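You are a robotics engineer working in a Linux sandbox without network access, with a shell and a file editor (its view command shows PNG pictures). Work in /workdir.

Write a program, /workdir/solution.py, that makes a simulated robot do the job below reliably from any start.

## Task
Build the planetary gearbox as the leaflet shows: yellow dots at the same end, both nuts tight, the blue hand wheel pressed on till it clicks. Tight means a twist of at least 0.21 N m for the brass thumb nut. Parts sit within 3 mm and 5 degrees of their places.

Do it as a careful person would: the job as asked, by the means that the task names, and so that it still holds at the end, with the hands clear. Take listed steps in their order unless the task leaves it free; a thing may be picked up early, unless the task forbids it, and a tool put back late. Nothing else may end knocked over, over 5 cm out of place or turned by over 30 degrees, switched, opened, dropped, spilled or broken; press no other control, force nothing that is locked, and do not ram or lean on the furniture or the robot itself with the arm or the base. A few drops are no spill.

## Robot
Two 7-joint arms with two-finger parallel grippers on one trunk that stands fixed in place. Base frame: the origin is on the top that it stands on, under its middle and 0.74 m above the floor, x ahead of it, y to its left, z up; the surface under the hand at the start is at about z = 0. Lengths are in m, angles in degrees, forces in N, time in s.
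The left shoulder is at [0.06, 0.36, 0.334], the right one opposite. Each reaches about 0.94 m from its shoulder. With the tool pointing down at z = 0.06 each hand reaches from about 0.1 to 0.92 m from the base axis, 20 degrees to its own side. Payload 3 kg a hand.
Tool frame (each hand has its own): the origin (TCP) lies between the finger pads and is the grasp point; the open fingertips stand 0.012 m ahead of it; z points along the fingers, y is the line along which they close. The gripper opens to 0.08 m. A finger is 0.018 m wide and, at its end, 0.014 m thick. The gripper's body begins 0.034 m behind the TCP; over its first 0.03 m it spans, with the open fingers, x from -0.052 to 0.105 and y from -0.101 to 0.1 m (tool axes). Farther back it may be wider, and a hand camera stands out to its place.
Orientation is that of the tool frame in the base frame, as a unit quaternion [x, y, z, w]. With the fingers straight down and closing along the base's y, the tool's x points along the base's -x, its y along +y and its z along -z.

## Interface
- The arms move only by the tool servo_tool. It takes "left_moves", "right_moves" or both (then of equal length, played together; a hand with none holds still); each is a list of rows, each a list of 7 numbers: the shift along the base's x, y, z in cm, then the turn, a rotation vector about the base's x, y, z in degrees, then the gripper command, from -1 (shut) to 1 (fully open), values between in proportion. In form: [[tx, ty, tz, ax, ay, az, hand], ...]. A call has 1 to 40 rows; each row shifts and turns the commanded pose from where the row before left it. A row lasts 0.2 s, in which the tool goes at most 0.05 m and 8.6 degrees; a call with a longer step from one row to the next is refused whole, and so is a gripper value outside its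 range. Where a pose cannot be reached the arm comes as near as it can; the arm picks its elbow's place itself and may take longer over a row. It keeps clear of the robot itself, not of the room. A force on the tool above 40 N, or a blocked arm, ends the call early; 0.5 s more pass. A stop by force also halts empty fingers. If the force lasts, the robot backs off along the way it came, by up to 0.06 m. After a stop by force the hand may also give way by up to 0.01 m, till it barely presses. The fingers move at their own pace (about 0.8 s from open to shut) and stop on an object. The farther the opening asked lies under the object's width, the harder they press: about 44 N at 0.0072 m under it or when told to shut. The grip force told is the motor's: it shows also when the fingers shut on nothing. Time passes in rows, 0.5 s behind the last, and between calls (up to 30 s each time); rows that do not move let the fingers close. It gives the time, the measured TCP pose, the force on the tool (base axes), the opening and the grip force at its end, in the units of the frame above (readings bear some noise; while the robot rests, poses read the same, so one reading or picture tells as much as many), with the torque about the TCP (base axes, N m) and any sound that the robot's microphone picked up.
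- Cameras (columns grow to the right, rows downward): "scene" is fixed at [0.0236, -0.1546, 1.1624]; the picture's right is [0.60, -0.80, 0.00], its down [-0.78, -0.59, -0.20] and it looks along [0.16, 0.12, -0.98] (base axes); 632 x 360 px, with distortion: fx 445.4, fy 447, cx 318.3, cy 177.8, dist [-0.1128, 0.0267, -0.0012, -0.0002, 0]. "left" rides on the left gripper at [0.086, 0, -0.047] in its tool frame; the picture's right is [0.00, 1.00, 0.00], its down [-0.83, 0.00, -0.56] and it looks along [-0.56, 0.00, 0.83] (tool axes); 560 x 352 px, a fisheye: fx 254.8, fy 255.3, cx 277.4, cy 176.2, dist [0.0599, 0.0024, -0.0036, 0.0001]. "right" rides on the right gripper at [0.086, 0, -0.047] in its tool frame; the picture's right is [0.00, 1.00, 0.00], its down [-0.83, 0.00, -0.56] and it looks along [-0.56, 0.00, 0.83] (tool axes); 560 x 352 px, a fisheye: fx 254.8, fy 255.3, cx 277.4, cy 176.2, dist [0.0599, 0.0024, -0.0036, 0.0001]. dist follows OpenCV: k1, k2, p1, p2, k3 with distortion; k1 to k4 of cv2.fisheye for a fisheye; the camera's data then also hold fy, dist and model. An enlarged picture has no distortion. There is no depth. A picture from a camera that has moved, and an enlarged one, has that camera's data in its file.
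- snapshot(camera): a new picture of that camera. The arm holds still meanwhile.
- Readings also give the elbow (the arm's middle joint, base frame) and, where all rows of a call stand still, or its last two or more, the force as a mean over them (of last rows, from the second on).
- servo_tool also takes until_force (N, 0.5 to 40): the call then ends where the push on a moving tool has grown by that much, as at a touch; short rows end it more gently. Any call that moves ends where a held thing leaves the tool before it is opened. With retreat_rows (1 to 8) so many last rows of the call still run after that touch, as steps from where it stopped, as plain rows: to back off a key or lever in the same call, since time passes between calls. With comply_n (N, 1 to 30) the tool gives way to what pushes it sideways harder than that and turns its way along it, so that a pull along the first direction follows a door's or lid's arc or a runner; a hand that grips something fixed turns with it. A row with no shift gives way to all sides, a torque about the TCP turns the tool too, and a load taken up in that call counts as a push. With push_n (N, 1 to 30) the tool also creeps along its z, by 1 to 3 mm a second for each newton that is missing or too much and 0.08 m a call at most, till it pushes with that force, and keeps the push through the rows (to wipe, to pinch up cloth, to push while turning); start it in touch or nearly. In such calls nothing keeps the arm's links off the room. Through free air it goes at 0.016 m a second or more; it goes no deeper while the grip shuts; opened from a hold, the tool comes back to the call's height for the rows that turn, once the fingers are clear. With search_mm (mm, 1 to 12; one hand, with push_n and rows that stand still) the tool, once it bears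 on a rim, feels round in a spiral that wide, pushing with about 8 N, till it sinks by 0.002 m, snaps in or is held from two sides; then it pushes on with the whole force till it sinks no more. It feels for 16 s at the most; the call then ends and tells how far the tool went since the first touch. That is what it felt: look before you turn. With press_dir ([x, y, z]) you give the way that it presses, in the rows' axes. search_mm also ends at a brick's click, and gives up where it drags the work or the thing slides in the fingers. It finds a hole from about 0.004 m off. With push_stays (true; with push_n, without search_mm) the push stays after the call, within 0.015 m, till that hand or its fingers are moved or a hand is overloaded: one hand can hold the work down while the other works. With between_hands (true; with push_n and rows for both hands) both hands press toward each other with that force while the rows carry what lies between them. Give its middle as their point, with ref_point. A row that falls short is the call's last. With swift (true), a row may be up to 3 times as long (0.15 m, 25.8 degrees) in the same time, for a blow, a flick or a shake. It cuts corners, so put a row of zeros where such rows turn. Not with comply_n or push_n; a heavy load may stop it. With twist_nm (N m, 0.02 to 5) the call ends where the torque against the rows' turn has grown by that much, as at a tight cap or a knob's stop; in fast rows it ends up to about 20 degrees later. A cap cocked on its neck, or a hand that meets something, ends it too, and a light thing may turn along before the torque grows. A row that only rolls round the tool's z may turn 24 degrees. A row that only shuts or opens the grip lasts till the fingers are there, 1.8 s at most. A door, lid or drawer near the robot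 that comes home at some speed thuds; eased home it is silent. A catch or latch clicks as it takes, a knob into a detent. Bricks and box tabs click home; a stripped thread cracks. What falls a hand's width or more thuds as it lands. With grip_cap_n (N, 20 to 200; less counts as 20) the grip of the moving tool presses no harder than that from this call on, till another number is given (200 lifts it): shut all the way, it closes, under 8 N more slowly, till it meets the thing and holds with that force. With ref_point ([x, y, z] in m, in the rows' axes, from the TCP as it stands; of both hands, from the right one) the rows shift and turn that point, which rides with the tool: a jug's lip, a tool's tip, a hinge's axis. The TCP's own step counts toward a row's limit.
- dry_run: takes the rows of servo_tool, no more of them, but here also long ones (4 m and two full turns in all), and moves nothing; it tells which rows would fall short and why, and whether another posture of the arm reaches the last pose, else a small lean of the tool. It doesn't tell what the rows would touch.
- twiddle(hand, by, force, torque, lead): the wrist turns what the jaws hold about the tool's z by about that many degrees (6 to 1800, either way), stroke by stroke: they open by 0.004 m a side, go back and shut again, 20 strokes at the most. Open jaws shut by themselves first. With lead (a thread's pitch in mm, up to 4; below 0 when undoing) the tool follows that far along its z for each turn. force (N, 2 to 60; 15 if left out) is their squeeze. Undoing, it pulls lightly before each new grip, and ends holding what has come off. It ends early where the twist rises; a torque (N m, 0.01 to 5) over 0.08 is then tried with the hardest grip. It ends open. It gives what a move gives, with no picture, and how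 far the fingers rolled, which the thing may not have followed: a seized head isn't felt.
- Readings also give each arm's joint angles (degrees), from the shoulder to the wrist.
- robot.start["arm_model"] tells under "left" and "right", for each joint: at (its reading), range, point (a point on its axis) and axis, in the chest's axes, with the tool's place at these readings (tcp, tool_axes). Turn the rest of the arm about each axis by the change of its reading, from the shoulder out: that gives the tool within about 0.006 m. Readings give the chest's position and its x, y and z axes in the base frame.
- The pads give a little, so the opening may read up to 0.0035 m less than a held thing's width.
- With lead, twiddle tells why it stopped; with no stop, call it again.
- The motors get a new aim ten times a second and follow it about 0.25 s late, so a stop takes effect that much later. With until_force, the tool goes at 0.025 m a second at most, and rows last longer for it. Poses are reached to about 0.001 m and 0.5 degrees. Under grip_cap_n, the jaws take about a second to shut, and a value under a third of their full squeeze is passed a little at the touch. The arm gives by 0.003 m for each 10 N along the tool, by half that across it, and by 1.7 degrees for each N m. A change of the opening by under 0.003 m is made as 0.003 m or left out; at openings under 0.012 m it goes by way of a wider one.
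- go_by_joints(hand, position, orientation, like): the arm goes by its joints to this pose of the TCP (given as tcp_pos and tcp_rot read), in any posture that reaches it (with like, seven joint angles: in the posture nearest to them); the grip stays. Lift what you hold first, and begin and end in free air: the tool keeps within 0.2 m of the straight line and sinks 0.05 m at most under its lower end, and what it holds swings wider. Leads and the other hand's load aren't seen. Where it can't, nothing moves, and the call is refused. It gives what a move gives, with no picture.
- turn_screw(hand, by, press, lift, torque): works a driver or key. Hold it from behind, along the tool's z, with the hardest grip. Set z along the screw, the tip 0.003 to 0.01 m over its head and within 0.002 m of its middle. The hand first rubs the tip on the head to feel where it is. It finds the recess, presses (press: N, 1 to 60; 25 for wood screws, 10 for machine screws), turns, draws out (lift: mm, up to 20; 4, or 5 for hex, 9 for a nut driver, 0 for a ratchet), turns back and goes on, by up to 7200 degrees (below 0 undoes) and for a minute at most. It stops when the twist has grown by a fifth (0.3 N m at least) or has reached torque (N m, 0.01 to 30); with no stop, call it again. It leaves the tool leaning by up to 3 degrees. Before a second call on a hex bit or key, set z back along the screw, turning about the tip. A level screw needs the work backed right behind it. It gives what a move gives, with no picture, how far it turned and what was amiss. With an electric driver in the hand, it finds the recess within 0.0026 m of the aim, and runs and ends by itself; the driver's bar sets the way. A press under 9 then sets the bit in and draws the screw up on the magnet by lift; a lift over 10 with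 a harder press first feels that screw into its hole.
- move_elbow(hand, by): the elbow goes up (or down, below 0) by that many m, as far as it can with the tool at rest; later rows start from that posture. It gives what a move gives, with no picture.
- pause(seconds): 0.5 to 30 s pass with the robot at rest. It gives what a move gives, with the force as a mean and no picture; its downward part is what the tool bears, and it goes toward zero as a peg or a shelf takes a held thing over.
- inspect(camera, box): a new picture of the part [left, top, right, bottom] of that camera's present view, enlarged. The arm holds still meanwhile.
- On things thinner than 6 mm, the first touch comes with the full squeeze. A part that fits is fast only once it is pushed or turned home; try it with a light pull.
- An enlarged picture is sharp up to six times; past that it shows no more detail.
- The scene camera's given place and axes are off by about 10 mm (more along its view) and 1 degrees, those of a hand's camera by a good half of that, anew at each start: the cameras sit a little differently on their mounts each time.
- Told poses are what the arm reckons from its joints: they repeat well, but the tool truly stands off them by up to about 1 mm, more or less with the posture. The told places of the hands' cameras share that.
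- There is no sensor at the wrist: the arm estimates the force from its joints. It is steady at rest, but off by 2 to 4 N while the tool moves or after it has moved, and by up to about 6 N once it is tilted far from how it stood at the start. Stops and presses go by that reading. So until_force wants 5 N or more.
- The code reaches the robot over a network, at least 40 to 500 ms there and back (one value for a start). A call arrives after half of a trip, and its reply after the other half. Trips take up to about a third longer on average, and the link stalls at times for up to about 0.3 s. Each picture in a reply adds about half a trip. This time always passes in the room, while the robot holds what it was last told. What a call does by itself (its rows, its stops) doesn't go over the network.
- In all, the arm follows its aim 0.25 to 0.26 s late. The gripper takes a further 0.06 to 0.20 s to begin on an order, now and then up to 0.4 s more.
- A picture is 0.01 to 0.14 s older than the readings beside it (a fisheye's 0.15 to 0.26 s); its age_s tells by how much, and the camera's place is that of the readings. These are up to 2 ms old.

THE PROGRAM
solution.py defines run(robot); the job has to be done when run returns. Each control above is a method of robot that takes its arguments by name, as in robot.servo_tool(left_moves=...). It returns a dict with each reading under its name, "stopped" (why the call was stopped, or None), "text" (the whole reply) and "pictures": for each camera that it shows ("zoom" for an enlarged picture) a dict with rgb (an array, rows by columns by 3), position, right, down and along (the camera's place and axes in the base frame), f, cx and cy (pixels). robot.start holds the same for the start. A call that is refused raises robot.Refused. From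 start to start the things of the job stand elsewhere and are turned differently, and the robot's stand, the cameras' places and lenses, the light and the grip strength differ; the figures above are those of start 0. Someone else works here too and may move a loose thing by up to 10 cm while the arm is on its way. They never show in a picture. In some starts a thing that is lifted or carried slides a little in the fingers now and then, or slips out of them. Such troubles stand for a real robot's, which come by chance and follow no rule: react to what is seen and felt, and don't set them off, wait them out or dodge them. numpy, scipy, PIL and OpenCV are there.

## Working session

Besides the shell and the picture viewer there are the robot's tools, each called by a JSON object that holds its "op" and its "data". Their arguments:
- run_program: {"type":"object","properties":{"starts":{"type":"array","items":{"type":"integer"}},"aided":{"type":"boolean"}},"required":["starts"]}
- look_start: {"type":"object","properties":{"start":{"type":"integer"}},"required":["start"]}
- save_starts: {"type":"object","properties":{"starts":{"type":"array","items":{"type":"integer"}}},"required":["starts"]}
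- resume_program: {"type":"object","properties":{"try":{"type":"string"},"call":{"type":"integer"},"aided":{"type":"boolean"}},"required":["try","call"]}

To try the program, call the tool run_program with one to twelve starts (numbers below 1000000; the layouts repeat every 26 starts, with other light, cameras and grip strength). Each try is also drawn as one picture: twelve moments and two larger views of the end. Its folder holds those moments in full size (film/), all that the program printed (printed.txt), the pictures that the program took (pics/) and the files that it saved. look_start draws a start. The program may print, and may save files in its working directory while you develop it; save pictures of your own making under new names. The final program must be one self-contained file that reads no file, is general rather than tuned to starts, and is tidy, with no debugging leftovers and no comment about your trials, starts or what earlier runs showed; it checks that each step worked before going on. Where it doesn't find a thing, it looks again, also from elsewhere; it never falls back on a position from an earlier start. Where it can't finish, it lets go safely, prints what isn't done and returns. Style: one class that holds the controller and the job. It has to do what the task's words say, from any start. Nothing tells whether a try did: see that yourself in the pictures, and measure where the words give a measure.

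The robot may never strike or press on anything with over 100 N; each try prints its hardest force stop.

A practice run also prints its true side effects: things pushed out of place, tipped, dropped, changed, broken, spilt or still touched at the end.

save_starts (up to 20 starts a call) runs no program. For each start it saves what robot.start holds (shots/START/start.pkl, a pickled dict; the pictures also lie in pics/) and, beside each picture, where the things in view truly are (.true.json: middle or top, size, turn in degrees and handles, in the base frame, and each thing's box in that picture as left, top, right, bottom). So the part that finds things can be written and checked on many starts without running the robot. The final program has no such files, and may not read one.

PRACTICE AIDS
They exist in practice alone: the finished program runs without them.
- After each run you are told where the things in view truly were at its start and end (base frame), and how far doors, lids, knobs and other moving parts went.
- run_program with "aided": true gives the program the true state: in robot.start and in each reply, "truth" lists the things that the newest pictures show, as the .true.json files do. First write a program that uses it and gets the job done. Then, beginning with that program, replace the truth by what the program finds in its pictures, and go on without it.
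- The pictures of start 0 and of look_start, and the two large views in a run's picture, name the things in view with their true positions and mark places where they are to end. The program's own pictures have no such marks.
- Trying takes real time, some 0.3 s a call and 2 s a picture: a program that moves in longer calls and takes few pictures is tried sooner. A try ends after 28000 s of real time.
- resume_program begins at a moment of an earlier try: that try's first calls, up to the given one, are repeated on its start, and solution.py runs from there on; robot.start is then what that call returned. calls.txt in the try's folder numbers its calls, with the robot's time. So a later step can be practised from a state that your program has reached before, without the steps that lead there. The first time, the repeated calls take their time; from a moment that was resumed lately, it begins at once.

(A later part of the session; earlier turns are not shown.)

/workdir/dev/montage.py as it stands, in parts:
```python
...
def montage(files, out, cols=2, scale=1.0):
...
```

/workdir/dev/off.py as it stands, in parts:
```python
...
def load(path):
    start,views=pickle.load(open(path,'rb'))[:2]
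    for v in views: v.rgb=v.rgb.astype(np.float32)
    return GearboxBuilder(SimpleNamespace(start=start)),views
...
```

```bash
cd /workdir; cat dev/off.py dev/why.py dev/plantest.py dev/montage.py dev/sum.sh; ls runs | tail -8; ls shots | head -40; df -h /workdir | tail -1
```

```text
import sys,pickle,time,copy,json,glob; sys.path.insert(0,'/workdir/dev')
from gb import *
from montage import montage
def load(path):
    start,views=pickle.load(open(path,'rb'))[:2]
    for v in views: v.rgb=v.rgb.astype(np.float32)
    return GearboxBuilder(SimpleNamespace(start=start)),views
def bgr(v): return np.ascontiguousarray(np.clip(v.rgb,0,255).astype(np.uint8)[...,::-1])
def draw(b,v,im,kind,pose,col=(0,255,0),k=1,blockers=()):
    for p in b.project(v,carry(pose,b.visible_edges(v,kind,pose,blockers)[:,:3])):
        p=((p+.5)*k-.5).round().astype(int)
        if 0<=p[0]<im.shape[1] and 0<=p[1]<im.shape[0]: im[p[1],p[0]]=col
def truth(s):
    out=[]
    for f in glob.glob(f'/workdir/shots/{s%26}/pics/*.true.json'):
        J=json.load(open(f)); J=J['things'] if isinstance(J,dict) else J
        for t in J:
            k=t['name'].replace('gearbox base','base'); p=t.get('centre')
            if p and not any(k==a and np.hypot(p[0]-q[0],p[1]-q[1])<.002 for a,q,_ in out): out.append((k,np.array(p),t))
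    return out
np.set_printoptions(precision=2,suppress=True,linewidth=200)
def restore(path):
    S=pickle.load(open(path,'rb')); b=GearboxBuilder(SimpleNamespace(start=S['start']))
    for k in S['keys']: setattr(b,k,S['keys'][k])
    b.now=dict(b.now)
    for h in HANDS: b.now[h+'_joint angles']=list(PARKED)
    b.map_clutter(); return b
def showmap(b):
    H=(b.clutter<=0).sum(2)*5.0
    im=cv2.resize(np.dstack([H*0,H*.8,np.clip(H*4,0,255)]).astype(np.uint8),MAP_SHAPE[::-1],interpolation=0)
    im[b.bare]=np.maximum(im[b.bare],90); im[b.explained(0),0]=255; im[~b.seen,0]=120
    return np.ascontiguousarray(im[::-1,::-1])
def getview(b,run,n):
    d=pickle.load(open(f'/workdir/runs/{run}/view{n:03d}.pkl','rb')); v=SimpleNamespace(**d)
    if v.rgb is not None: v.rgb=v.rgb.astype(np.float32); return v
    vs=sorted(glob.glob(f'/workdir/runs/{run}/view*.pkl')); fs=sorted(glob.glob(f'/workdir/runs/{run}/pics/*_zoom.png'))[-len(vs):]
    v.rgb=cv2.imread(fs[vs.index(f'/workdir/runs/{run}/view{n:03d}.pkl')])[...,::-1].astype(np.float32); return v
def over(b,v,items,k=2,crop=None,gain=None):
    im=cv2.resize(np.ascontiguousarray(np.clip(v.rgb*(gain or min(2.5,200/np.percentile(v.rgb,97))),0,255).astype(np.uint8)[...,::-1]),None,fx=k,fy=k,interpolation=cv2.INTER_CUBIC)
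    for kind,pose,col in items:
        for q in b.project(v,carry(pose,b.visible_edges(v,kind,pose)[:,:3])): cv2.circle(im,tuple((((q+.5)*k-.5)*16).round().astype(int).tolist()),14,col,-1,cv2.LINE_AA,4)
    return im if crop is None else im[crop[1]*k:crop[3]*k,crop[0]*k:crop[2]*k]
U=np.array([1000,1000,1000,57.3,57.3,57.3])
def gaps(b,hand,q,oq=None):
    q=np.array(q,float); L=b.link_poses(hand,q); c=b.ball_centres(L)[0]; r=ARM_BALLS[:,4]
    rb=b.robot_balls(hand,oq); nm=len(MAST_BALLS); na=len(ARM_BALLS)+4; nf=len(FOOT_BALLS)
    pts=carry(L[:,7],b.hand_points(.04))[0]; P=np.r_[c[ARM_LINKS>1],pts]; R=np.r_[r[ARM_LINKS>1],np.zeros(len(pts))]; K=np.r_[ARM_LINKS[ARM_LINKS>1],np.full(len(pts),8)]
    Dm=cdist(P,rb[:,:3])-rb[:,3]-R[:,None]; out={}
    pole=np.arange(nm)[(MAST_BALLS[:,2]!=.105)]
    for n,idx in (('pole',pole),('plate',np.arange(nm)[MAST_BALLS[:,2]==.105]),('other',np.arange(nm,nm+na)),('lfoot',np.arange(nm+na,nm+na+nf)),('rfoot',np.arange(nm+na+nf,nm+na+2*nf))):
        d=Dm[:,idx].min(1); out[n]=(int(d.min()*1000),int(K[d.argmin()]))
    inner=ARM_LINKS<2; d=(cdist(P[K>3],c[inner])-r[inner]-R[K>3,None]).min(1); out['own']=(int(d.min()*1000),int(K[K>3][d.argmin()]))
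    fore=(ARM_LINKS==4)|(ARM_LINKS==3); d=(cdist(P[K>6],c[fore])-r[fore]-R[K>6,None]).min(1); out['fore']=int(d.min()*1000)
    out['low']=int((P[:,2]-R)[K<7].min()*1000)
    return L[0,7,:3,3].round(3),out
import sys; sys.path.insert(0,'/workdir/dev')
from off import *
def why(b,hand,tools,opening,columns,rise):
    parts,room=b.hand_gap(hand,tools,opening,columns,PARKED)
    room=np.minimum(room,b.hand_gap(hand,raised(tools,rise),opening,columns,PARKED)[1]); out=''
    for k,t in enumerate(tools):
        if parts[k]<=.0012: out+='p'; continue
        if room[k]<=.003: out+='r'; continue
        c='.'
        for p in (t,raised(t,rise)):
            q=b.solutions(hand,p)
            if not len(q): c='i'; break
            u=b.usable(hand,q)
            if not u.any(): c='u' if ((q[:,5]<140)&(q[:,3]>32)).any() else 'U'; break
            if b.arm_gap(hand,q[u],PARKED).max()<=.008: c='a'; break
        if c=='.' : c='#' if b.posture(hand,[raised(t,rise),t],PARKED) else 'c'
        out+=c
    return out
def table(b,part,leans=(0,15,30,45,-15,-30)):
    for hand in HANDS:
        for lean in leans: print(f'{hand:5} {lean:3}',why(b,hand,part.pose@b.grips(part.kind,lean),b.wide_opening(part.kind),b.columns(without=part),OVER_TABLE))
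def seat(b,step,leans=(0,15,30,45,-15,-30)):
    for hand in HANDS:
        for lean in leans: print(f'{hand:5} {lean:3}',why(b,hand,raised(b.base@step.seat@b.grips(step.kind,lean),step.slide),b.slack_opening(step.kind),b.columns(),OVER_POSTS-step.seat[2,3]-step.slide))
import sys; sys.path.insert(0,'/workdir/dev')
from off import *
def synth(s):
    b=restore('runs/027_start0/s6.pkl'); b.fitted=[]; b.loose=[]; b.bare[:]=True; b.bare[MAP_X>.52]=False; b.wall_y=-.9
    for k,p,t in truth(s):
        k=k.replace('brass ','')
        if k=='base': b.base=upright(p*[1,1,0],t['yaw'])
        else:
            P=upright(p*[1,1,0],t['yaw'])
            if 'bridge' in k: P=P@upright([-.004,0,0])
            b.loose.append(SimpleNamespace(kind=k,pose=P))
    b.bare[(MAP_X>.52)&(np.abs(MAP_Y-b.base[1,3])>.21)]=True
    b.map_clutter(); return b
def simulate(b,verbose=False):
    out=[]
    for step in STEPS[len(b.fitted):]:
        parts=sorted((p for p in b.loose if p.kind==step.kind),key=lambda p:apart(p.pose,b.base)); t=time.time()
        if not parts:
            c=[min([v.cost for v in b.seat_stations(h,step,b.grips(step.kind,0)).values()],default=99) for h in HANDS]
            out.append(f'({min(c):.1f})')
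        else:
            pl=b.plan(parts,step,{})
            if pl is None: out.append(f'NONE:{step.kind}{[p.pose[:2,3].round(2).tolist() for p in parts]}'); b.forget(parts[0])
            else:
                lean=np.degrees(np.arccos(-pl.grip[2,2])); b.forget(pl.part); tag=f'{pl.hand[0]}{pl.cost:.1f}'+(f'/{lean:.0f}' if lean>1 else '')
                if pl.detour:
                    b.arms[pl.hand].load=SimpleNamespace(kind=step.kind,pose=inverse(pl.grip)); d=b.resting_place(pl.hand,step); b.arms[pl.hand].load=None
                    tag+='D' if d else f'D-FAIL:{step.kind}'
                out.append(tag+(f'[{time.time()-t:.0f}s]' if time.time()-t>6 else ''))
        b.fitted.append((step.kind,step.seat))
    return out
if __name__=='__main__':
    for s in map(int,sys.argv[1:]): print(s,*simulate(synth(s)),flush=True)
import sys, cv2, numpy as np
def montage(files, out, cols=2, scale=1.0):
    ims=[cv2.imread(f) if isinstance(f,str) else f for f in files]
    ims=[cv2.resize(i,None,fx=scale,fy=scale,interpolation=cv2.INTER_CUBIC if scale>1 else cv2.INTER_AREA) for i in ims]
    h=max(i.shape[0] for i in ims); w=max(i.shape[1] for i in ims)
    rows=(len(ims)+cols-1)//cols
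    M=np.zeros((rows*h,cols*w,3),np.uint8)
    for k,i in enumerate(ims):
        M[k//cols*h:k//cols*h+i.shape[0],k%cols*w:k%cols*w+i.shape[1]]=i
    cv2.imwrite(out,M)
if __name__=='__main__':
    montage(sys.argv[4:],sys.argv[1],int(sys.argv[2]),float(sys.argv[3]))
#!/bin/bash
# short digest of a run's log
for R in "$@"; do echo "== $R"; tail -n 2 $R/printed.txt | cut -c1-250
grep -E "calib|survey|LOST|TRUTH|SOUND|REFUSED|stop:|down[1-9]|twists|press|swing|base found|True \[" $R/log.txt | grep -v "as was asked" | cut -c1-170
python3 - $R <<'P'
import sys,re,numpy as np
L=open(sys.argv[1]+'/log.txt').read().split('\n')
for key in ('close','in hand','base [','seated'):
    rows=[l for l in L if '] '+key in l]
    A=[(l.split()[0][1:],[float(x) for x in re.findall(r'-?\d+\.\d*',l.split('] ',1)[1])]) for l in rows]
    if not A: continue
    sup=np.array([a[-1] for _,a in A]); big=[f"{n}:{np.round(a[:-1],1).tolist()}/{a[-1]}" for n,a in A if a[-1]<.6 or max(map(abs,a[:-1]))>(3.5 if key=='close' else 1.8)]
    print(f'{key:8} n={len(A)} sup {sup.min():.2f}/{np.median(sup):.2f}',*big)
print(L[-2][:80])
P
done
032_start0
033_start0
034_start0
035_start0
036_start0
037_start0
038_start1
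038_start2
0
1
10
11
12
13
14
15
16
17
18
19
2
20
21
22
23
24
25
3
4
5
6
7
8
9
/dev/vda        252G  2.6G   79G   4% /
```

```bash
cd /workdir; grep -v REFUSED runs/038_start1/log.txt | sed -n '1,200p' | awk -F'[][ ]' '$2>=75' | cut -c1-170 | head -70; ls runs/038_start1/fit1*.jpg runs/038_start2/fit1[0-4]*.jpg
```

```text
[75 135s 167r] down0 [-0.31 -0.96 11.38  0.02  0.12  0.2 ] [-1.2, -3.8, 1.7] [-0.05, 0.13, 0.11] 14.3
[76 136s 168r] down0 [-0.21 -1.06  9.98  0.02  0.12  0.2 ] [-1.3, -4.2, 1.3] [0.05, 0.15, 0.12] 14.3
[79 139s 173r] seated [-0.47  0.64  1.16 -0.09  0.19 -0.  ] 0.78
[79 139s 173r] saved s1 173
[79 139s 177r] PLAN planet gear left 2.25 False [353.5  180.38] [  28.   -3.    4.  166.    1.   17. -129.]
[82 148s 186r] close planet gear [-0.13 -0.12  0.11] 0.83
[85 152s 189r] at grip [ 0.13 -0.16 -0.1 ] None
[86 153s 191r] gripped 17.3 24.9 [3.3, -0.6, 0.2]
[87 155s 194r] station 0.54 0.0 [  59.   13.    4.  132.   -1.   35. -181.]
[90 158s 201r] in hand [-0.34 -0.01  0.14  0.01 -0.06 -0.  ] 1.0
[91 158s 203r] base [-0.37 -0.02 -0.25  0.    0.09 -0.02] 0.96
[93 161s 207r] above [ 0.24  0.04 21.54 -0.26  0.1  -0.2 ] [1.2, -0.1, 0.9] [-0.01, 0.23, 0.15] 17.3
[94 165s 213r] down0 [ 0.14 -0.46  1.54 -0.88 -0.45 -0.2 ] [1.3, -0.5, 0.9] [-0.07, 0.21, 0.14] 17.3
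[95 167s 216r] down0 [ 0.34 -0.56  0.44 -0.92 -0.29 -0.2 ] [0.7, 1.3, 5.9] [-0.08, 0.22, 0.16] 17.3
[98 171s 219r] seated [ 0.43 -0.19  0.74  0.36  0.32 -0.  ] 0.87
[98 171s 219r] saved s2 219
[98 171s 220r] PLAN planet gear right 2.88 False [140.39  89.79] [  8.  30.  65. 142. -50.  36. -75.]
[104 184s 231r] close planet gear [-0.06 -0.68  0.09] 0.86
[107 188s 235r] at grip [-0.23 -0.1   0.5 ] None
[108 189s 236r] gripped 16.8 25.0 [-0.3, 0.4, -0.1]
[109 191s 239r] station 1.65 0.0 [ 45.  -8.   6. 160.   2.  28. -35.]
[113 196s 251r] in hand [-0.52  0.13  0.03 -0.19  0.07  0.  ] 0.95
[114 196s 253r] base [ 0.7   0.07 -0.17  0.02 -0.02  0.26] 0.97
[116 200s 259r] above [-0.26 -0.37 22.23 -0.2  -0.08 -0.03] [-0.3, 0.5, -0.4] [-0.18, -0.09, 0.09] 16.8
[117 203s 268r] down0 [ 0.04  0.23  8.53  0.45 -0.11 -0.03] [-0.5, 1.4, 5.4] [-0.15, -0.15, 0.09] 16.8
[118 206s 274r] down0 [ 0.04  0.63  8.13  0.37 -0.03 -0.03] [-0.3, 1.7, 5.2] [-0.14, -0.15, 0.08] 16.8
[119 208s 282r] down1 [-0.16  1.13  7.63  0.37 -0.03 -0.03] [-0.3, 1.7, 5.2] [-0.13, -0.16, 0.08] 16.8
[120 211s 289r] down2 [-0.06  1.43  7.23  0.37 -0.03 -0.03] [-0.5, 1.5, 7.8] [-0.16, -0.13, 0.07] 16.8
[121 214s 295r] down3 [ 0.14  2.03  6.63  0.29 -0.1   0.06] [-0.9, 0.6, 10.3] [-0.15, -0.08, 0.07] 16.8
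[122 217s 301r] down4 [ 0.24  2.13  6.23  0.29 -0.1   0.06] [-1.1, 0.0, 11.1] [-0.15, -0.07, 0.07] 16.8
[125 220s 306r] seated [ 0.16 -0.17  9.46  0.05  0.02  0.  ] 0.61
[126 220s 307r] base [-0.09 -0.11  0.1  -0.01 -0.04  0.02] 0.92
[130 231s 316r] down0 [ 0.18 -0.11  9.63 -0.36  0.09 -0.01] [-0.2, -0.7, 5.8] [-0.12, -0.05, 0.08] 16.3
[131 234s 321r] down1 [ 0.18 -0.01  9.63 -0.36  0.09  0.08] [-0.3, -0.8, 5.9] [-0.12, -0.06, 0.08] 16.3
[132 236s 327r] down2 [ 0.18  0.09  9.33 -0.36 -0.07  0.08] [-0.9, -1.6, 8.9] [-0.12, -0.03, 0.08] 16.3
[133 239s 333r] down3 [ 0.38  0.19  8.93 -0.36 -0.07 -0.01] [-0.3, 0.1, 11.0] [-0.07, -0.03, 0.07] 16.3
[134 242s 338r] down4 [ 0.48  0.29  8.53 -0.29 -0.16 -0.01] [-0.7, -0.3, 13.5] [-0.07, -0.02, 0.07] 16.3
[137 246s 343r] seated [ 0.1   0.06  0.52 -0.2   0.01  0.  ] 0.35
[138 246s 344r] base [ 0.17  0.13 -0.17  0.    0.    0.01] 0.92
[142 256s 350r] down0 [ 0.1   0.48 10.03 -0.02  0.4  -0.  ] [0.7, -2.2, 5.8] [-0.06, 0.0, 0.01] 16.3
[143 259s 355r] down1 [ 0.1   0.48  9.93  0.07  0.47 -0.  ] [0.7, -2.2, 5.8] [-0.07, 0.01, 0.01] 16.3
[144 262s 360r] down2 [ 0.1   0.58  9.83 -0.09  0.48 -0.  ] [-0.1, -2.8, 9.4] [-0.11, 0.05, 0.0] 16.3
[145 265s 366r] down3 [ 0.1   0.58  9.73  0.06  0.31 -0.  ] [0.9, -0.7, 8.6] [-0.07, 0.04, 0.0] 16.3
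[146 267s 372r] down4 [ 0.1   0.68  9.53  0.06  0.31 -0.  ] [0.5, -1.3, 11.3] [-0.08, 0.04, 0.0] 16.3
[149 271s 376r] seated [-0.18  0.01 -0.08  0.22  0.27 -0.  ] 0.32
[150 271s 377r] base [-0.12 -0.28  0.05  0.01 -0.05 -0.01] 0.91
[154 282s 387r] down0 [ 0.3  -0.41  9.23  0.05  0.15 -0.02] [0.5, -2.2, 5.9] [-0.06, 0.02, -0.01] 16.3
[155 285s 392r] down1 [ 0.3  -0.41  9.23  0.05  0.15 -0.02] [0.6, -2.1, 5.8] [-0.08, 0.02, -0.01] 16.3
[156 287s 396r] down2 [ 0.3  -0.41  9.13  0.06  0.31 -0.02] [0.3, -2.2, 6.4] [-0.1, 0.02, -0.01] 16.3
[157 290s 403r] down3 [ 0.3  -0.41  9.03 -0.03  0.07 -0.02] [0.5, -1.2, 11.2] [-0.08, 0.05, -0.01] 16.3
[158 293s 409r] down4 [ 0.4  -0.31  8.73  0.13  0.07 -0.02] [0.6, -1.1, 11.2] [-0.07, 0.04, -0.01] 16.3
[161 297s 414r] seated [-0.09 -0.02  0.21  0.06  0.15  0.  ] 0.26
[162 297s 416r] base [ 0.04  0.29  0.04 -0.01 -0.03  0.  ] 0.91
runs/038_start1/fit104.jpg
runs/038_start1/fit113.jpg
runs/038_start1/fit114.jpg
runs/038_start1/fit125.jpg
runs/038_start1/fit126.jpg
runs/038_start1/fit137.jpg
runs/038_start1/fit138.jpg
runs/038_start1/fit149.jpg
runs/038_start1/fit150.jpg
runs/038_start1/fit161.jpg
runs/038_start1/fit162.jpg
runs/038_start2/fit100.jpg
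runs/038_start2/fit107.jpg
runs/038_start2/fit113.jpg
runs/038_start2/fit121.jpg
runs/038_start2/fit122.jpg
runs/038_start2/fit125.jpg
runs/038_start2/fit126.jpg
runs/038_start2/fit146.jpg
```

```bash
cd /workdir; grep -v REFUSED runs/038_start2/log.txt | awk -F'[][ ]' '$2>=75 && $2<=160' | cut -c1-170 | head -80
```

```text
[76 154s 181r] above [-0.4  -0.09 35.11  0.02  0.04 -0.07] [0.9, -2.1, 0.9] [0.16, 0.16, -0.1] 14.1
[77 156s 184r] down0 [-0.1   0.31 29.41  0.02  0.04 -0.1 ] [-0.1, -2.4, 4.0] [0.11, 0.3, -0.14] 14.1
[78 158s 187r] down0 [-1.2   0.01 27.11  0.27  0.08  0.04] [0.1, 1.3, 1.9] [0.08, 0.14, -0.18] 14.0
[79 160s 190r] down0 [-1.2   0.21 21.11  0.05  0.15  0.04] [0.4, -0.5, 0.2] [-0.11, 0.13, -0.07] 14.0
[80 162s 193r] down0 [-1.    0.51  8.91 -0.27 -0.11 -0.21] [0.4, -0.3, 2.0] [0.04, 0.28, 0.05] 14.0
[83 166s 200r] seated [ 0.18 -0.42  0.34  0.33 -0.27  0.  ] 0.82
[83 166s 200r] saved s1 200
[83 166s 201r] PLAN planet gear left 2.19 False [281.29  72.75] [-47.  53.  85. 156. -77.  55. -77.]
[89 180s 214r] close planet gear [1.42 1.66 0.17] 0.89
[92 185s 217r] at grip [-0.01 -0.   -0.3 ] None
[93 187s 217r] gripped 17.1 25.1 [0.2, 0.2, 1.5]
[94 189s 220r] station 0.69 0.0 [  46.   10.   13.  137.   -4.   33. -111.]
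[99 197s 231r] in hand [ 0.53 -0.18  0.   -0.21  0.27  0.  ] 1.0
[100 197s 234r] base [0.33 0.15 0.07 0.02 0.11 0.25] 0.9
[102 201s 239r] above [-0.27  0.16 22.41 -0.02 -0.24  0.11] [0.0, 0.4, 0.7] [0.17, 0.0, 0.16] 17.1
[103 205s 245r] down0 [ 0.13  0.26  2.91  0.09 -0.12  0.11] [2.2, 1.0, 1.6] [0.17, -0.03, 0.08] 17.1
[104 207s 249r] down0 [ 0.23  0.26 -0.09  0.1  -0.23  0.11] [-1.2, 1.9, 6.6] [0.17, 0.01, 0.16] 17.1
[107 211s 255r] seated [ 0.4  -0.2   0.95 -0.11  0.31 -0.  ] 0.92
[107 211s 255r] saved s2 255
[107 211s 256r] PLAN planet gear right 2.45 False [339.62 191.78] [ 60.  30.   3. 112.  -3.  38.  35.]
[113 226s 270r] close planet gear [0.84 1.02 0.03] 0.53
[116 230s 275r] at grip [0.14 0.   0.5 ] None
[117 232s 276r] gripped 17.2 25.0 [1.8, 0.0, 1.5]
[118 234s 279r] station 1.63 0.0 [ 55.  -8.   0. 161.  -0.  28.  69.]
[121 239s 289r] in hand [-3.3   1.06 -0.23 -0.4  -0.54 -0.  ] 0.4
[122 239s 291r] base [-0.69 -0.06  0.16 -0.03  0.02 -0.22] 0.95
[122 239s 291r] station 1.67 0.0 [ 53.  -8.   2. 161.   2.  28.  77.]
[125 243s 297r] in hand [-0.03  0.15 -0.18 -0.37 -0.35 -0.  ] 0.4
[126 243s 299r] base [ 0.11 -0.19  0.17 -0.01 -0.01 -0.02] 0.98
[128 247s 303r] above [ 0.14  0.2  22.06 -0.16 -0.14  0.01] [0.2, -2.1, -0.3] [0.08, 0.21, -0.21] 16.2
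[129 251s 308r] down0 [ 1.44  0.4  21.76  0.65  0.39 -0.09] [2.2, -2.3, 4.9] [-0.1, 0.28, -0.25] 16.2
[130 251s 320r]   stop: stopped in row 5 (right hand): it sank and bears again, or is held from two sides; the commande
[130 257s 320r] down1 [-1.26  1.1  13.76  0.25  0.13 -0.1 ] [1.6, -0.9, 0.8] [-0.14, 0.17, -0.05] 16.2
[131 260s 326r] down0 [-1.26  1.1  13.56  0.25  0.13 -0.1 ] [0.3, -2.5, 6.1] [-0.18, 0.19, -0.06] 16.2
[132 263s 331r] down1 [-1.66  1.   12.96 -0.31  0.24 -0.21] [0.3, -2.1, 2.9] [0.03, 0.15, 0.15] 16.2
[133 266s 337r] down2 [-1.86  1.4  11.96  0.63  0.28 -0.09] [-1.6, -3.3, 7.5] [0.11, 0.04, 0.15] 16.2
[134 268s 342r] down3 [-2.46  1.6   9.36  0.59  0.64  0.02] [-1.1, 1.4, 6.9] [-0.12, 0.32, 0.05] 16.2
[135 271s 346r] down0 [-2.46  1.7   9.36  0.7   0.62  0.02] [1.1, -0.4, 4.8] [-0.15, 0.28, 0.06] 16.2
[136 274s 349r] down1 [-2.76  1.6   9.26  0.49  0.19 -0.21] [2.1, -0.1, 6.1] [-0.14, 0.15, 0.07] 16.2
[137 276s 355r] down2 [-2.86  1.5   9.26  0.07  0.4  -0.1 ] [1.9, -2.6, 5.2] [0.0, -0.12, -0.13] 16.2
[138 279s 361r] down3 [-3.26  2.    3.56  0.59  1.22 -0.45] [-1.6, 0.2, 8.2] [0.04, 0.21, 0.19] 16.2
[139 281s 366r] down0 [-3.16  1.8   3.56  0.71  1.2  -0.32] [0.8, -1.1, 4.8] [-0.06, 0.26, 0.17] 16.2
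[140 284s 372r] down1 [-3.16  1.9   3.46  0.43  1.02 -0.09] [1.1, 1.2, 8.1] [-0.15, 0.43, -0.02] 16.2
[141 286s 377r] down2 [-3.56  1.5   3.36  0.11  0.62  0.02] [3.0, -2.5, 9.1] [-0.06, 0.36, 0.09] 16.2
[142 289s 382r] down3 [-3.76  2.    3.36 -0.09  0.19  0.01] [-0.9, 1.6, 8.8] [-0.23, 0.16, -0.09] 16.2
[143 291s 387r] down4 [-3.36  1.8   3.26 -0.38  0.49 -0.1 ] [1.2, -4.5, 12.1] [0.08, 0.38, 0.04] 16.2
[146 296s 394r] seated [-0.39  0.11  1.52 -0.   -0.31  0.  ] 0.81
[146 296s 394r] saved s3 394
[146 296s 397r] PLAN planet gear left 4.41 False [365.65 256.39] [-10.  18.  35. 139. 158. -28. -57.]
[152 315s 414r] close planet gear [1.03 0.83 0.04] 0.62
[155 320s 418r] at grip [-0.28  0.68 -0.2 ] None
[156 322s 419r] gripped 17.1 25.2 [-0.8, 0.2, 0.7]
[157 324s 422r] station 1.57 0.0 [ 54.  11.  11. 136.  -3.  33. -77.]
[157 324s 426r] station 1.6 0.0 [ 71.  10.  -6. 136.   2.  33. -81.]
[157 324s 430r] station 1.65 0.0 [ 56.  11.   8. 136.  -3.  34.  93.]
[157 324s 434r] station 1.67 0.0 [ 31.  12.  33. 136. -12.  34. -71.]
[157 324s 437r] station 1.69 0.0 [ 74.  11.  -9. 136.   2.  34.  89.]
```

```bash
cd /workdir; python3 dev/montage.py dev/m.png 3 0.75 runs/038_start2/fit113.jpg runs/038_start2/fit121.jpg runs/038_start2/fit125.jpg runs/038_start1/fit113.jpg runs/038_start1/fit125.jpg runs/038_start1/fit137.jpg; python3 -c "
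import cv2;print(cv2.imread('/workdir/dev/m.png').shape)"
```

```text
(840, 1260, 3)
```

View /workdir/dev/m.png

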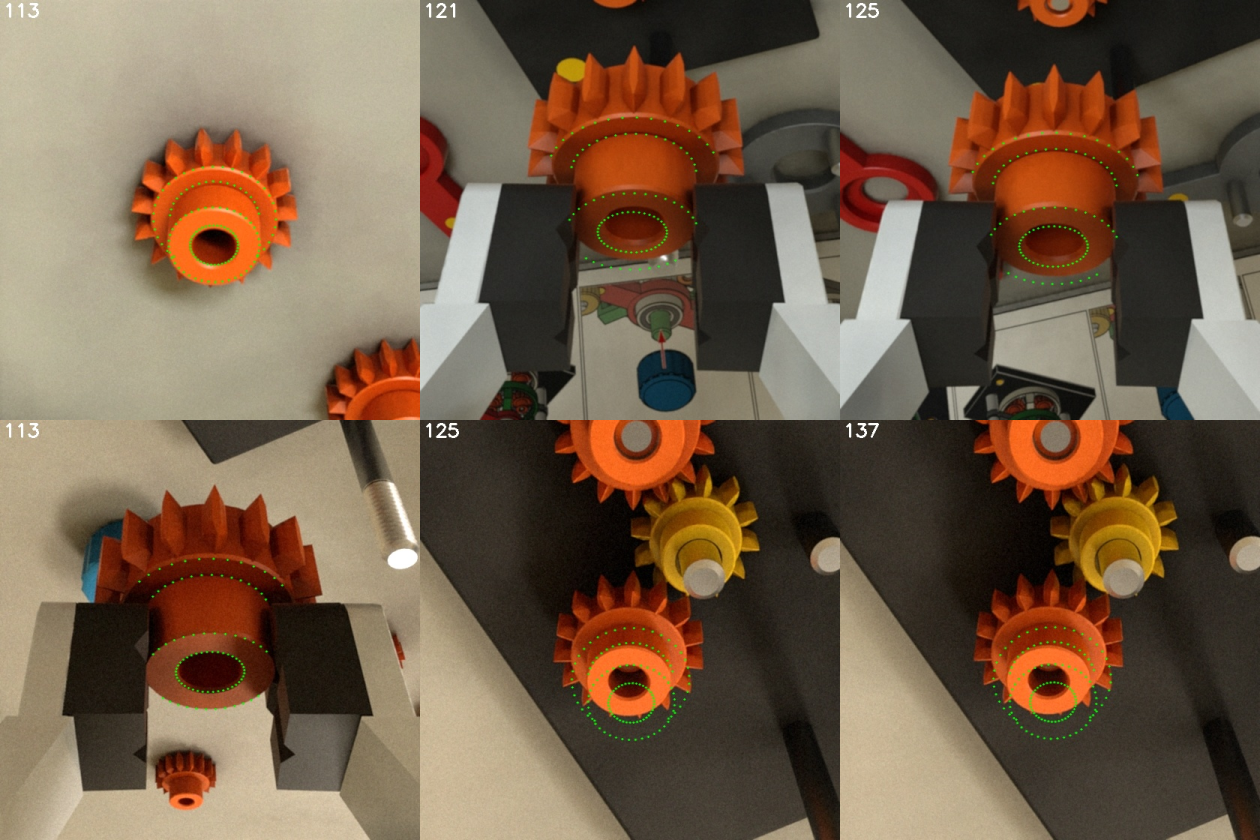

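```bash
cd /workdir; python3 - <<'P'
import cv2,sys
sys.path.insert(0,'dev')
from montage import montage
a=cv2.imread('runs/038_start2/fit113.jpg'); b=cv2.imread('runs/038_start2/fit121.jpg'); c=cv2.imread('runs/038_start2/fit099.jpg'); d=cv2.imread('runs/038_start2/fit089.jpg')
print(a.shape)
montage([cv2.resize(a[140:420,150:430],(560,560),interpolation=cv2.INTER_CUBIC),cv2.resize(b[40:420,100:480],(560,560),interpolation=cv2.INTER_CUBIC),cv2.resize(d[140:420,150:430],(560,560),interpolation=cv2.INTER_CUBIC),cv2.resize(c[40:420,100:480],(560,560),interpolation=cv2.INTER_CUBIC)],'dev/m.png',2,0.85)
P
grep -E "calib|survey" runs/038_start2/log.txt runs/038_start1/log.txt | cut -c1-200
```

```text
(560, 560, 3)
runs/038_start2/log.txt:[42 81s 91r] calib right 5 [ 2.2 -2.3 -0.9 -0.1  1.6 -3.   9.1 -0.1  0.   0.1  0.  -0.5] 1.0
runs/038_start2/log.txt:[59 118s 130r] calib left 5 [ 2.3  3.4  1.9 -5.5  1.1  0.8 -0.1 -0.   0.   0.   2.7  4.2] 4.7
runs/038_start2/log.txt:[59 118s 135r] survey [] -0.62 [288.67 -73.94] 6.49
runs/038_start1/log.txt:[41 72s 85r] calib right 5 [-6.1  0.1 -4.   3.9 10.6 -8.3 -0.7 -0.6  0.   0.1  0.5  5.3] 0.8
runs/038_start1/log.txt:[58 106s 122r] calib left 5 [ 0.4  2.6  9.8 -1.8  3.   2.8 -0.4 -0.1 -0.   0.1  1.1 -3.9] 1.1
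runs/038_start1/log.txt:[58 106s 128r] survey [] -0.62 [284.69 -87.46] -65.34
```

View /workdir/dev/m.png

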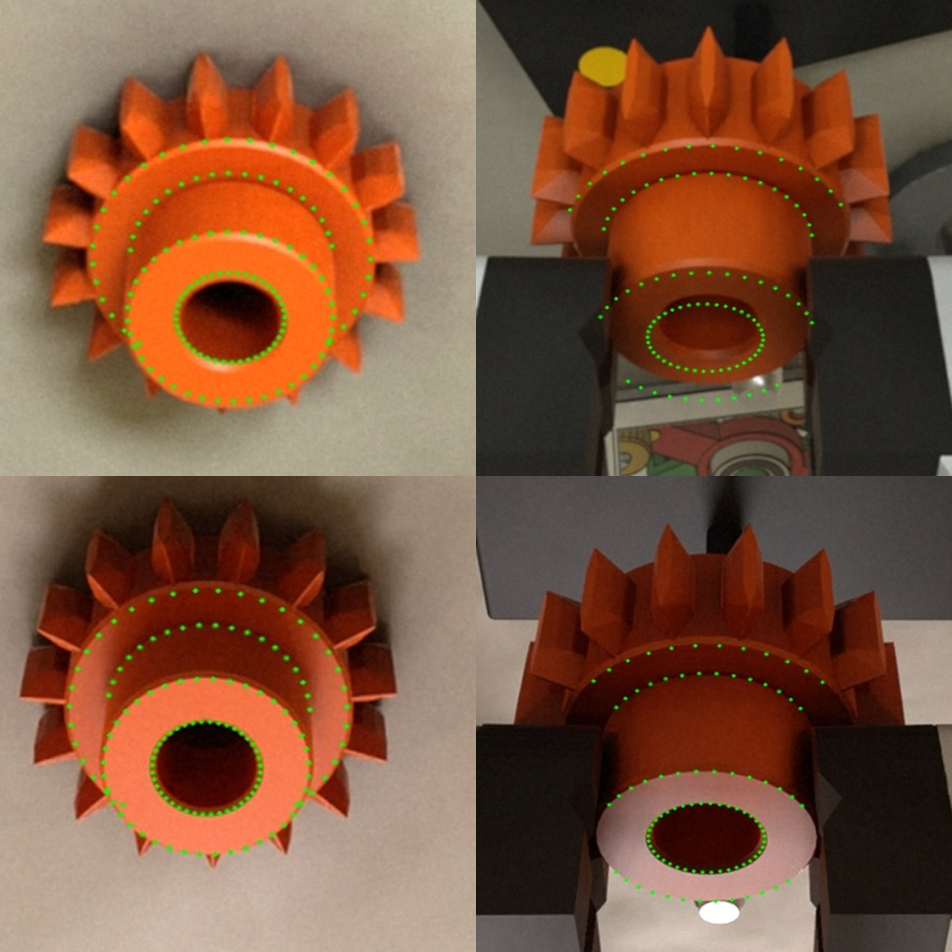

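```bash
cd /workdir; grep -E "PLAN|in hand|close|gripped|seated|base \[" runs/038_start2/log.txt | cut -c1-110 | awk '{printf "%s", $0; print ""}' | sed -e 's/\[\([0-9]*\) [0-9]*s [0-9]*r\]/\1/' | grep -vE "base \[" | sed -e 's/False.*//' | paste -sd' ' | sed -e 's/ \([0-9]*\) PLAN/\n\1 PLAN/g' | tr -s ' ' | cut -c1-260
```

```text
59 PLAN sun gear right 3.6 64 close sun gear [0.98 1.12 0.05] 0.95 68 gripped 14.1 25.1 [0.3, -2.5, 1.9] 73 in hand [-0.65 0.41 0.01 0.23 0.18 -0. ] 0.8 83 seated [ 0.18 -0.42 0.34 0.33 -0.27 0. ] 0.82
83 PLAN planet gear left 2.19 89 close planet gear [1.42 1.66 0.17] 0.89 93 gripped 17.1 25.1 [0.2, 0.2, 1.5] 99 in hand [ 0.53 -0.18 0. -0.21 0.27 0. ] 1.0 107 seated [ 0.4 -0.2 0.95 -0.11 0.31 -0. ] 0.92
107 PLAN planet gear right 2.45 113 close planet gear [0.84 1.02 0.03] 0.53 117 gripped 17.2 25.0 [1.8, 0.0, 1.5] 121 in hand [-3.3 1.06 -0.23 -0.4 -0.54 -0. ] 0.4 125 in hand [-0.03 0.15 -0.18 -0.37 -0.35 -0. ] 0.4 146 seated [-0.39 0.11 1.52 -0. -0.31 0. ] 0
146 PLAN planet gear left 4.41 152 close planet gear [1.03 0.83 0.04] 0.62 156 gripped 17.1 25.2 [-0.8, 0.2, 0.7] 161 in hand [ 1.36 0.26 0.3 -0.16 -0.23 -0. ] 0.91 171 seated [-0.3 0.12 0.19 0.07 -0.28 0. ] 0.67
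171 PLAN lower ring gear left 0.44 174 close lower ring gear [0.75 1.63 0.6 ] 0.86 178 gripped 7.1 25.0 [0.5, -0.2, 2.2] 183 in hand [ 0.73 0.35 0.79 0.11 -0.04 0. ] 0.88 191 seated [-0.5 0.13 1.54 0.07 0.07 -0. ] 0.91
191 PLAN spacer sleeve left 3.01 194 close spacer sleeve [0.86 0.92 0.17] 0.97 198 gripped 16.9 25.1 [-0.3, -0.4, 1.2] 202 in hand [ 0.3 0.22 0.41 0.3 -0.38 0. ] 0.98 211 seated [-0.84 -0.17 1.88 0.31 0.01 0. ] 0.95
211 PLAN spacer sleeve left 3.16 214 close spacer sleeve [0.47 1.01 0.16] 0.99 218 gripped 17.2 24.8 [-0.6, -0.6, 1.3] 222 in hand [ 0.97 0.02 0.22 -0.17 -0.73 0. ] 0.96 231 seated [-0.11 0.14 1.91 0.08 -0.08 -0. ] 1.0
231 PLAN pin bridge left 5.42 236 close pin bridge [2.36 2.04 0.22] 0.91 240 gripped 63.1 24.6 [1.3, -1.0, 1.9] 245 in hand [-0.25 0.02 0.41 -0.34 -0.19 -0.16] 0.83 257 seated [-0.27 -0.31 0.94 -0.08 0.19 0.07] 0.86
257 PLAN planet gear right 3.48 264 close planet gear [1.45 4.3 0.09] 0.81 268 gripped 16.7 24.8 [1.4, -0.6, 1.5] 274 in hand [ 0.93 0.09 0.03 0.17 -0.07 0. ] 0.86 283 seated [-0.49 0.09 0.19 0.06 -0.07 0. ] 0.75
283 PLAN planet gear right 3.18 286 close planet gear [1.26 2.84 0.09] 0.87 290 gripped 16.9 24.8 [3.6, -0.3, 1.1] 294 in hand [-0.07 -0.11 0.48 0.01 0.06 0. ] 0.88 302 seated [-0.19 -0. 0.98 0.17 0.05 0. ] 0.86
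302 PLAN planet gear right 7.28 305 close planet gear [1.77 1.98 0.11] 0.9 309 gripped 16.9 25.1 [2.1, -2.1, 0.5] 314 in hand [ 0.04 -0.19 0.51 0.03 -0.21 -0. ] 0.92 325 seated [ 0.36 -0.26 0.54 0.43 0.12 0. ] 0.89
325 PLAN upper ring gear right 1.43 330 close upper ring gear [ 1.55 -0.65 0.43] 0.74 334 gripped 13.4 25.1 [0.1, -1.2, 3.1] 339 in hand [-0.27 -0.1 0.42 -0.05 0.26 -0. ] 0.78 354 seated [-0.24 -0.52 0.8 -0.16 -0. -0. ] 0.76
354 PLAN spacer sleeve right 3.5 357 close spacer sleeve [ 1.2 -0.39 0.19] 0.95 361 gripped 16.9 25.3 [1.6, -0.2, 1.1] 369 in hand [ 0.37 0.23 0.25 -0.01 -0.48 0. ] 0.8 390 seated [-0.41 0.77 0.88 -0.01 -0.25 -0. ] 0.98
390 PLAN spacer sleeve left 7.49 396 close spacer sleeve [ 3.08 1.01 -0.01] 0.95 400 gripped 16.9 25.6 [-0.5, -0.4, 4.1] 405 in hand [ 1.34 -0.58 -0.1 0.51 -0.37 0. ] 0.95 415 seated [ 0.4 -0.39 0.08 0.38 0.69 0. ] 0.92
415 PLAN bearing bridge right 3.03 420 close bearing bridge [-0.38 0.32 -0.05] 0.85 424 gripped 46.6 24.8 [1.0, -1.4, 2.0] 429 in hand [ 0.33 0.43 0.11 0.7 -0.31 -0.3 ] 0.77 438 seated [-1.14 -0.19 0.29 0. -0.31 0.02] 0.83
438 PLAN ball bearing left 1.63 443 close ball bearing [1.98 2.16 0.04] 0.81 447 gripped 33.6 24.9 [-0.7, -0.8, 0.4] 452 in hand [0.29 0.07 0.25 0.03 0.18 0. ] 0.76 459 seated [-0.3 -0.24 0.62 0.29 0.17 -0. ] 0.76
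459 PLAN thumb nut left 4.45 464 close thumb nut [1.05 1.59 0.12] 0.94 468 gripped 26.9 25.8 [-0.4, -0.9, 0.7] 472 in hand [ 0.59 -0.11 0.27 -0.04 -0.19 0. ] 0.95 756 seated [ 0.92 1.06 0.84 -0.37 0.14 -0. ] 0.88 839 seated [ 0. -0.17 -0.23 -0.03 -0.01 0. ] 0.
839 PLAN thumb nut right 5.36 844 close thumb nut [-0.32 0.43 0.09] 0.8 848 gripped 26.7 24.4 [-0.6, 0.3, 2.4] 852 in hand [ 0.22 0.04 0.4 0.08 -0.55 0. ] 0.91 856 in hand [-0.17 -0.03 0.15 -0.05 -0.07 -0. ] 0.88 975 seated [-0.39 -0.46 0.63 0.43 -0.05 0. ] 0.
975 PLAN hand wheel left 1.13 981 close hand wheel [3.29 1.72 0.01] 0.8 985 gripped 38.4 25.0 [1.2, -2.0, 0.7] 990 in hand [ 0.07 0.24 0.38 -0.35 0.06 0. ] 0.8 999 seated [ 0.34 0.84 -0.11 0.21 -0.1 -0. ] 0.8
```

```bash
cd /workdir; grep -v REFUSED runs/038_start2/log.txt | awk -F'[][ ]' '($2>=245 && $2<=257) || ($2>=339 && $2<=354) || ($2>=369 && $2<=390)' | grep -E "above|down|stop" | cut -c1-150
```

```text
[248 501s 641r] above [-0.08  0.54 64.41 -0.02  0.29  0.15] [-0.6, -0.8, 0.4] [0.35, -0.15, 0.0] 63.1
[249 509s 653r] down0 [ 0.62  0.64 35.71  3.26 -0.38  0.22] [0.1, -1.4, 1.6] [0.21, -0.13, 0.12] 63.1
[250 514s 666r] down0 [ 0.42  0.84 16.41  3.95 -0.3   0.43] [2.4, 0.2, 1.8] [0.22, -0.06, 0.08] 63.1
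[251 517s 672r] down0 [ 0.52  0.94  5.61  3.95 -0.3   0.43] [-0.2, -1.4, 0.7] [0.26, -0.11, 0.01] 63.1
[252 520s 675r] down0 [ 0.92  0.74  1.41  3.82 -0.39  0.41] [-0.9, -0.1, 4.5] [0.23, -0.17, 0.14] 63.1
[253 522s 679r] down0 [ 0.72  0.64  1.31  3.69 -0.47  0.39] [-1.0, 1.0, 7.6] [0.28, -0.14, 0.12] 63.1
[254 526s 689r] down1 [ 0.62  0.64  1.11  3.85 -0.38  0.19] [0.2, 1.7, 7.2] [0.31, -0.29, 0.17] 63.0
[342 688s 909r] above [-0.26  0.33 22.92 -0.    0.04 -0.01] [0.9, -0.9, 2.3] [-0.04, 0.33, 0.26] 13.4
[343 692s 914r] down0 [-0.26  0.13 10.32  0.81  0.21  1.12] [1.0, -0.6, 1.1] [-0.01, 0.33, 0.05] 13.4
[344 695s 930r] down0 [-0.36  0.03  7.42  0.73  0.61  1.12] [0.4, -1.9, 5.3] [-0.03, 0.4, 0.06] 13.4
[345 697s 942r] down0 [-0.26 -0.07  7.02  0.73  0.61  1.12] [0.9, -2.1, 5.4] [-0.03, 0.46, 0.08] 13.4
[346 701s 960r] down1 [-0.56 -0.17  5.42  2.21  3.35  1.26] [2.4, -0.2, 6.0] [-0.19, 0.56, -0.17] 13.9
[347 704s 969r] down0 [-0.66 -0.17  5.52  2.36  3.41  1.26] [2.5, -0.8, 5.7] [-0.16, 0.5, -0.13] 13.9
[348 708s 984r] down1 [-2.26 -0.07  6.22  4.67  6.07  1.35] [0.0, 1.3, 7.8] [-0.32, 0.35, -0.02] 14.0
[349 712s 996r] down2 [-2.36 -0.07  6.02  4.76  6.28  1.6 ] [0.5, 1.4, 9.5] [-0.15, 0.4, -0.18] 14.1
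[350 716s 1019r] down3 [-2.26  0.13  5.22  4.53  7.24  1.24] [0.0, 0.5, 10.1] [-0.28, 0.48, -0.18] 14.1
[351 720s 1057r] down4 [-0.66 -1.67 -0.58  5.92  7.92  1.54] [1.7, -0.7, 11.3] [-0.41, 0.63, -0.01] 14.6
[372 790s 1160r] above [ 0.16 -0.31 56.24  0.18 -0.33 -0.12] [0.2, 0.5, 0.6] [-0.27, 0.07, 0.04] 16.8
[373 797s 1185r] down0 [ 0.46 -1.01 31.64 -4.84 -0.01 -0.73] [0.7, 0.5, 2.7] [-0.33, 0.03, 0.17] 16.8
[374 802s 1221r] down0 [ 0.56 -0.81 30.84 -4.84 -0.01 -0.73] [0.0, -0.1, 5.8] [-0.33, 0.0, 0.17] 16.7
[375 806s 1243r] down1 [ 0.46 -0.91 28.94 -6.22 -0.09 -0.64] [-0.6, -1.7, 3.5] [-0.23, -0.01, 0.11] 16.7
[376 811s 1271r] down0 [ 0.56 -0.71 26.24 -6.24  0.02 -0.64] [0.5, -1.0, 3.9] [-0.33, 0.1, 0.12] 16.8
[377 815s 1289r] down0 [ 0.56 -0.41 24.44 -6.35  0.   -0.64] [0.8, -0.4, 5.0] [-0.33, 0.18, 0.1] 16.8
[378 819s 1313r] down0 [ 0.66 -0.71 23.84 -6.35  0.   -0.64] [0.7, -0.7, 5.3] [-0.33, 0.19, 0.11] 16.8
[379 823s 1336r] down1 [ 0.46 -0.61 19.84 -6.67 -0.16 -0.87] [1.9, 0.0, 3.5] [-0.26, 0.16, 0.19] 16.8
[380 827s 1359r] down0 [ 0.16 -0.81 17.84 -6.67 -0.16 -0.87] [1.2, -1.7, 4.8] [-0.11, 0.13, 0.22] 16.8
[381 831s 1372r] down0 [ 0.36 -0.81 14.94 -6.67 -0.16 -0.87] [0.2, -0.8, 4.0] [-0.1, 0.01, 0.26] 16.8
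[382 834s 1391r] down0 [ 0.46 -0.81 13.64 -6.79 -0.18 -0.87] [1.3, -1.2, 4.6] [-0.08, 0.13, 0.27] 16.8
[383 838s 1414r] down1 [ 0.26 -0.61  8.24 -6.28 -0.45 -0.87] [1.2, -5.0, 1.8] [-0.06, -0.07, 0.1] 16.8
[384 841s 1432r] down0 [ 0.06 -0.81  6.34 -6.28 -0.45 -0.98] [0.3, -0.9, 4.1] [-0.18, 0.05, 0.13] 16.8
[385 843s 1441r] down0 [ 0.26 -0.51  4.34 -6.28 -0.45 -0.98] [-0.2, -1.7, 3.8] [-0.1, 0.03, 0.09] 16.8
[386 845s 1449r] down0 [ 0.36 -0.51  2.94 -6.28 -0.45 -0.98] [0.5, -2.4, 4.9] [-0.07, 0.13, 0.07] 16.8
[387 849s 1469r] down1 [ 0.26 -0.61  0.04 -5.86 -0.16 -0.75] [2.0, -1.9, 3.7] [-0.14, 0.33, 0.03] 16.8
```

```bash
cd /workdir; grep -E "^\[(157|362) " runs/038_start2/log.txt | head -3 | cut -c1-150;  grep -B1 -A12 -m1 "^\[157 " runs/038_start2/log.txt | cut -c1-260; grep -A8 -m1 "^\[362 " runs/038_start2/log.txt | cut -c1-200; python3 - <<'P'
import pickle
S=pickle.load(open('/workdir/runs/038_start2/s0.pkl','rb'))
print(S['keys']['arms']['left'].limits)
P
```

```text
[157 324s 422r] station 1.57 0.0 [ 54.  11.  11. 136.  -3.  33. -77.]
[157 324s 426r] station 1.6 0.0 [ 71.  10.  -6. 136.   2.  33. -81.]
[157 324s 430r] station 1.65 0.0 [ 56.  11.   8. 136.  -3.  34.  93.]
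[156 322s 419r] gripped 17.1 25.2 [-0.8, 0.2, 0.7]
[157 324s 422r] station 1.57 0.0 [ 54.  11.  11. 136.  -3.  33. -77.]
REFUSED go_by_joints [ 54.  11.  11. 136.  -3.  33. -77.] it found no way there; nothing moved
REFUSED go_by_joints [ 33. -17.  27. 165.  80.  15. -75.] it found no way there; nothing moved
REFUSED go_by_joints [ 39. -25.  16. 165.  52.  25. -65.] it found no way there; nothing moved
REFUSED go_by_joints [  9.  11.  27. 134.  42.  13. -66.] it found no way there; nothing moved
[157 324s 426r] station 1.6 0.0 [ 71.  10.  -6. 136.   2.  33. -81.]
REFUSED go_by_joints [-25. -19.  91. 158. 122.  12. -73.] it found no way there; nothing moved
REFUSED go_by_joints [ 26. -32.  34. 171.  66.  17. -31.] it found no way there; nothing moved
REFUSED go_by_joints [ 52.  -2.  30. 130.  65.  11. -74.] it found no way there; nothing moved
REFUSED go_by_joints [ 39.  13.  12. 131.  59.  15. -62.] it found no way there; nothing moved
[157 324s 430r] station 1.65 0.0 [ 56.  11.   8. 136.  -3.  34.  93.]
REFUSED go_by_joints [ 56.  11.   8. 136.  -3.  34.  93.] it found no way there; nothing moved
REFUSED go_by_joints [ 30. -17.  16. 157.  49.  27.  45.] it found no way there; nothing moved
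[362 741s 1085r] station 0.86 0.0 [  57.   -2.  -13.  153.   -1.   30. -121.]
REFUSED go_by_joints [  57.   -2.  -13.  153.   -1.   30. -121.] it found no way there; nothing moved
REFUSED go_by_joints [  45.  -19.  -21.  167.  -61.   18. -111.] it found no way there; nothing moved
REFUSED go_by_joints [  72.   -9.   -6.  140.  -89.   15. -112.] it found no way there; nothing moved
REFUSED go_by_joints [ -26.  -23.   33.  155. -139.  -23.  -63.] it found no way there; nothing moved
[362 741s 1088r] station 0.88 0.0 [  57.   -2.  -13.  153.   -1.   30. -161.]
REFUSED go_by_joints [  57.   -2.  -13.  153.   -1.   30. -161.] it found no way there; nothing moved
REFUSED go_by_joints [  45.    6.  -16.  145.  -63.   13. -139.] it found no way there; nothing moved
REFUSED go_by_joints [ -21.  -32.   26.  164. -137.  -25.  -83.] it found no way there; nothing moved
[[-164.  164.]
 [ -99.   99.]
 [-164.  164.]
 [   6.  174.]
 [-164.  164.]
 [ -33.  179.]
 [-209.  119.]]
```

```bash
cd /workdir; grep -E "^ *(14[7-9]|15[0-1]|15[7-9]|160|35[5-6]|36[2-8])\b" runs/038_start2/calls.txt | cut -c1-330; awk '/^\[157 /{f=1} /^\[161 /{f=0} f' runs/038_start2/log.txt | grep -c REFUSED;  awk '/^\[157 /{f=1} /^\[161 /{f=0} f' runs/038_start2/log.txt | tail -5 | cut -c1-120; awk '/^\[362 /{f=1} /^\[369 /{f=0} f' runs/038_start2/log.txt | tail -5 | cut -c1-120
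```

```text
147 303.6 s go_by_joints
148 307.3 s go_by_joints
149 310.9 s go_by_joints
150 314.0 s go_by_joints
151 315.4 s servo_tool
157 323.7 s servo_tool
158 336.4 s go_by_joints
159 341.9 s go_by_joints
160 343.0 s servo_tool
355 730.9 s go_by_joints
356 732.3 s servo_tool
362 740.9 s servo_tool
363 769.3 s go_by_joints
364 776.0 s go_by_joints
365 778.9 s go_by_joints
366 782.7 s go_by_joints
367 784.7 s go_by_joints
368 785.8 s servo_tool
16
REFUSED go_by_joints [ 20.  -7.  38. 152.  72.  16. -67.] it found no way there; nothing moved
REFUSED go_by_joints [ 31.   7.  44. 129.  65.  18. -56.] it found no way there; nothing moved
REFUSED go_by_joints [-40. -19.  97. 157. 121.  11. -51.] it found no way there; nothing moved
REFUSED go_by_joints [  8.  -4.  50. 154.  86.  15. -85.] it found no way there; nothing moved
[157 324s 437r] station 1.69 0.0 [ 74.  11.  -9. 136.   2.  34.  89.]
REFUSED go_by_joints [ 58. -27. -18. 164. -39.  29.  33.] it found no way there; nothing moved
REFUSED go_by_joints [ 58. -42. -18. 155. -41.  38. -25.] it found no way there; nothing moved
REFUSED go_by_joints [ 82.  -3. -38. 153.  -4.  30.  51.] it found no way there; nothing moved
[364 776s 1138r] station 1.2 0.0 [-52.  31.  91. 149. -49.  43.  63.]
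REFUSED go_by_joints [-52.  31.  91. 149. -49.  43.  63.] it found no way there; nothing moved
```

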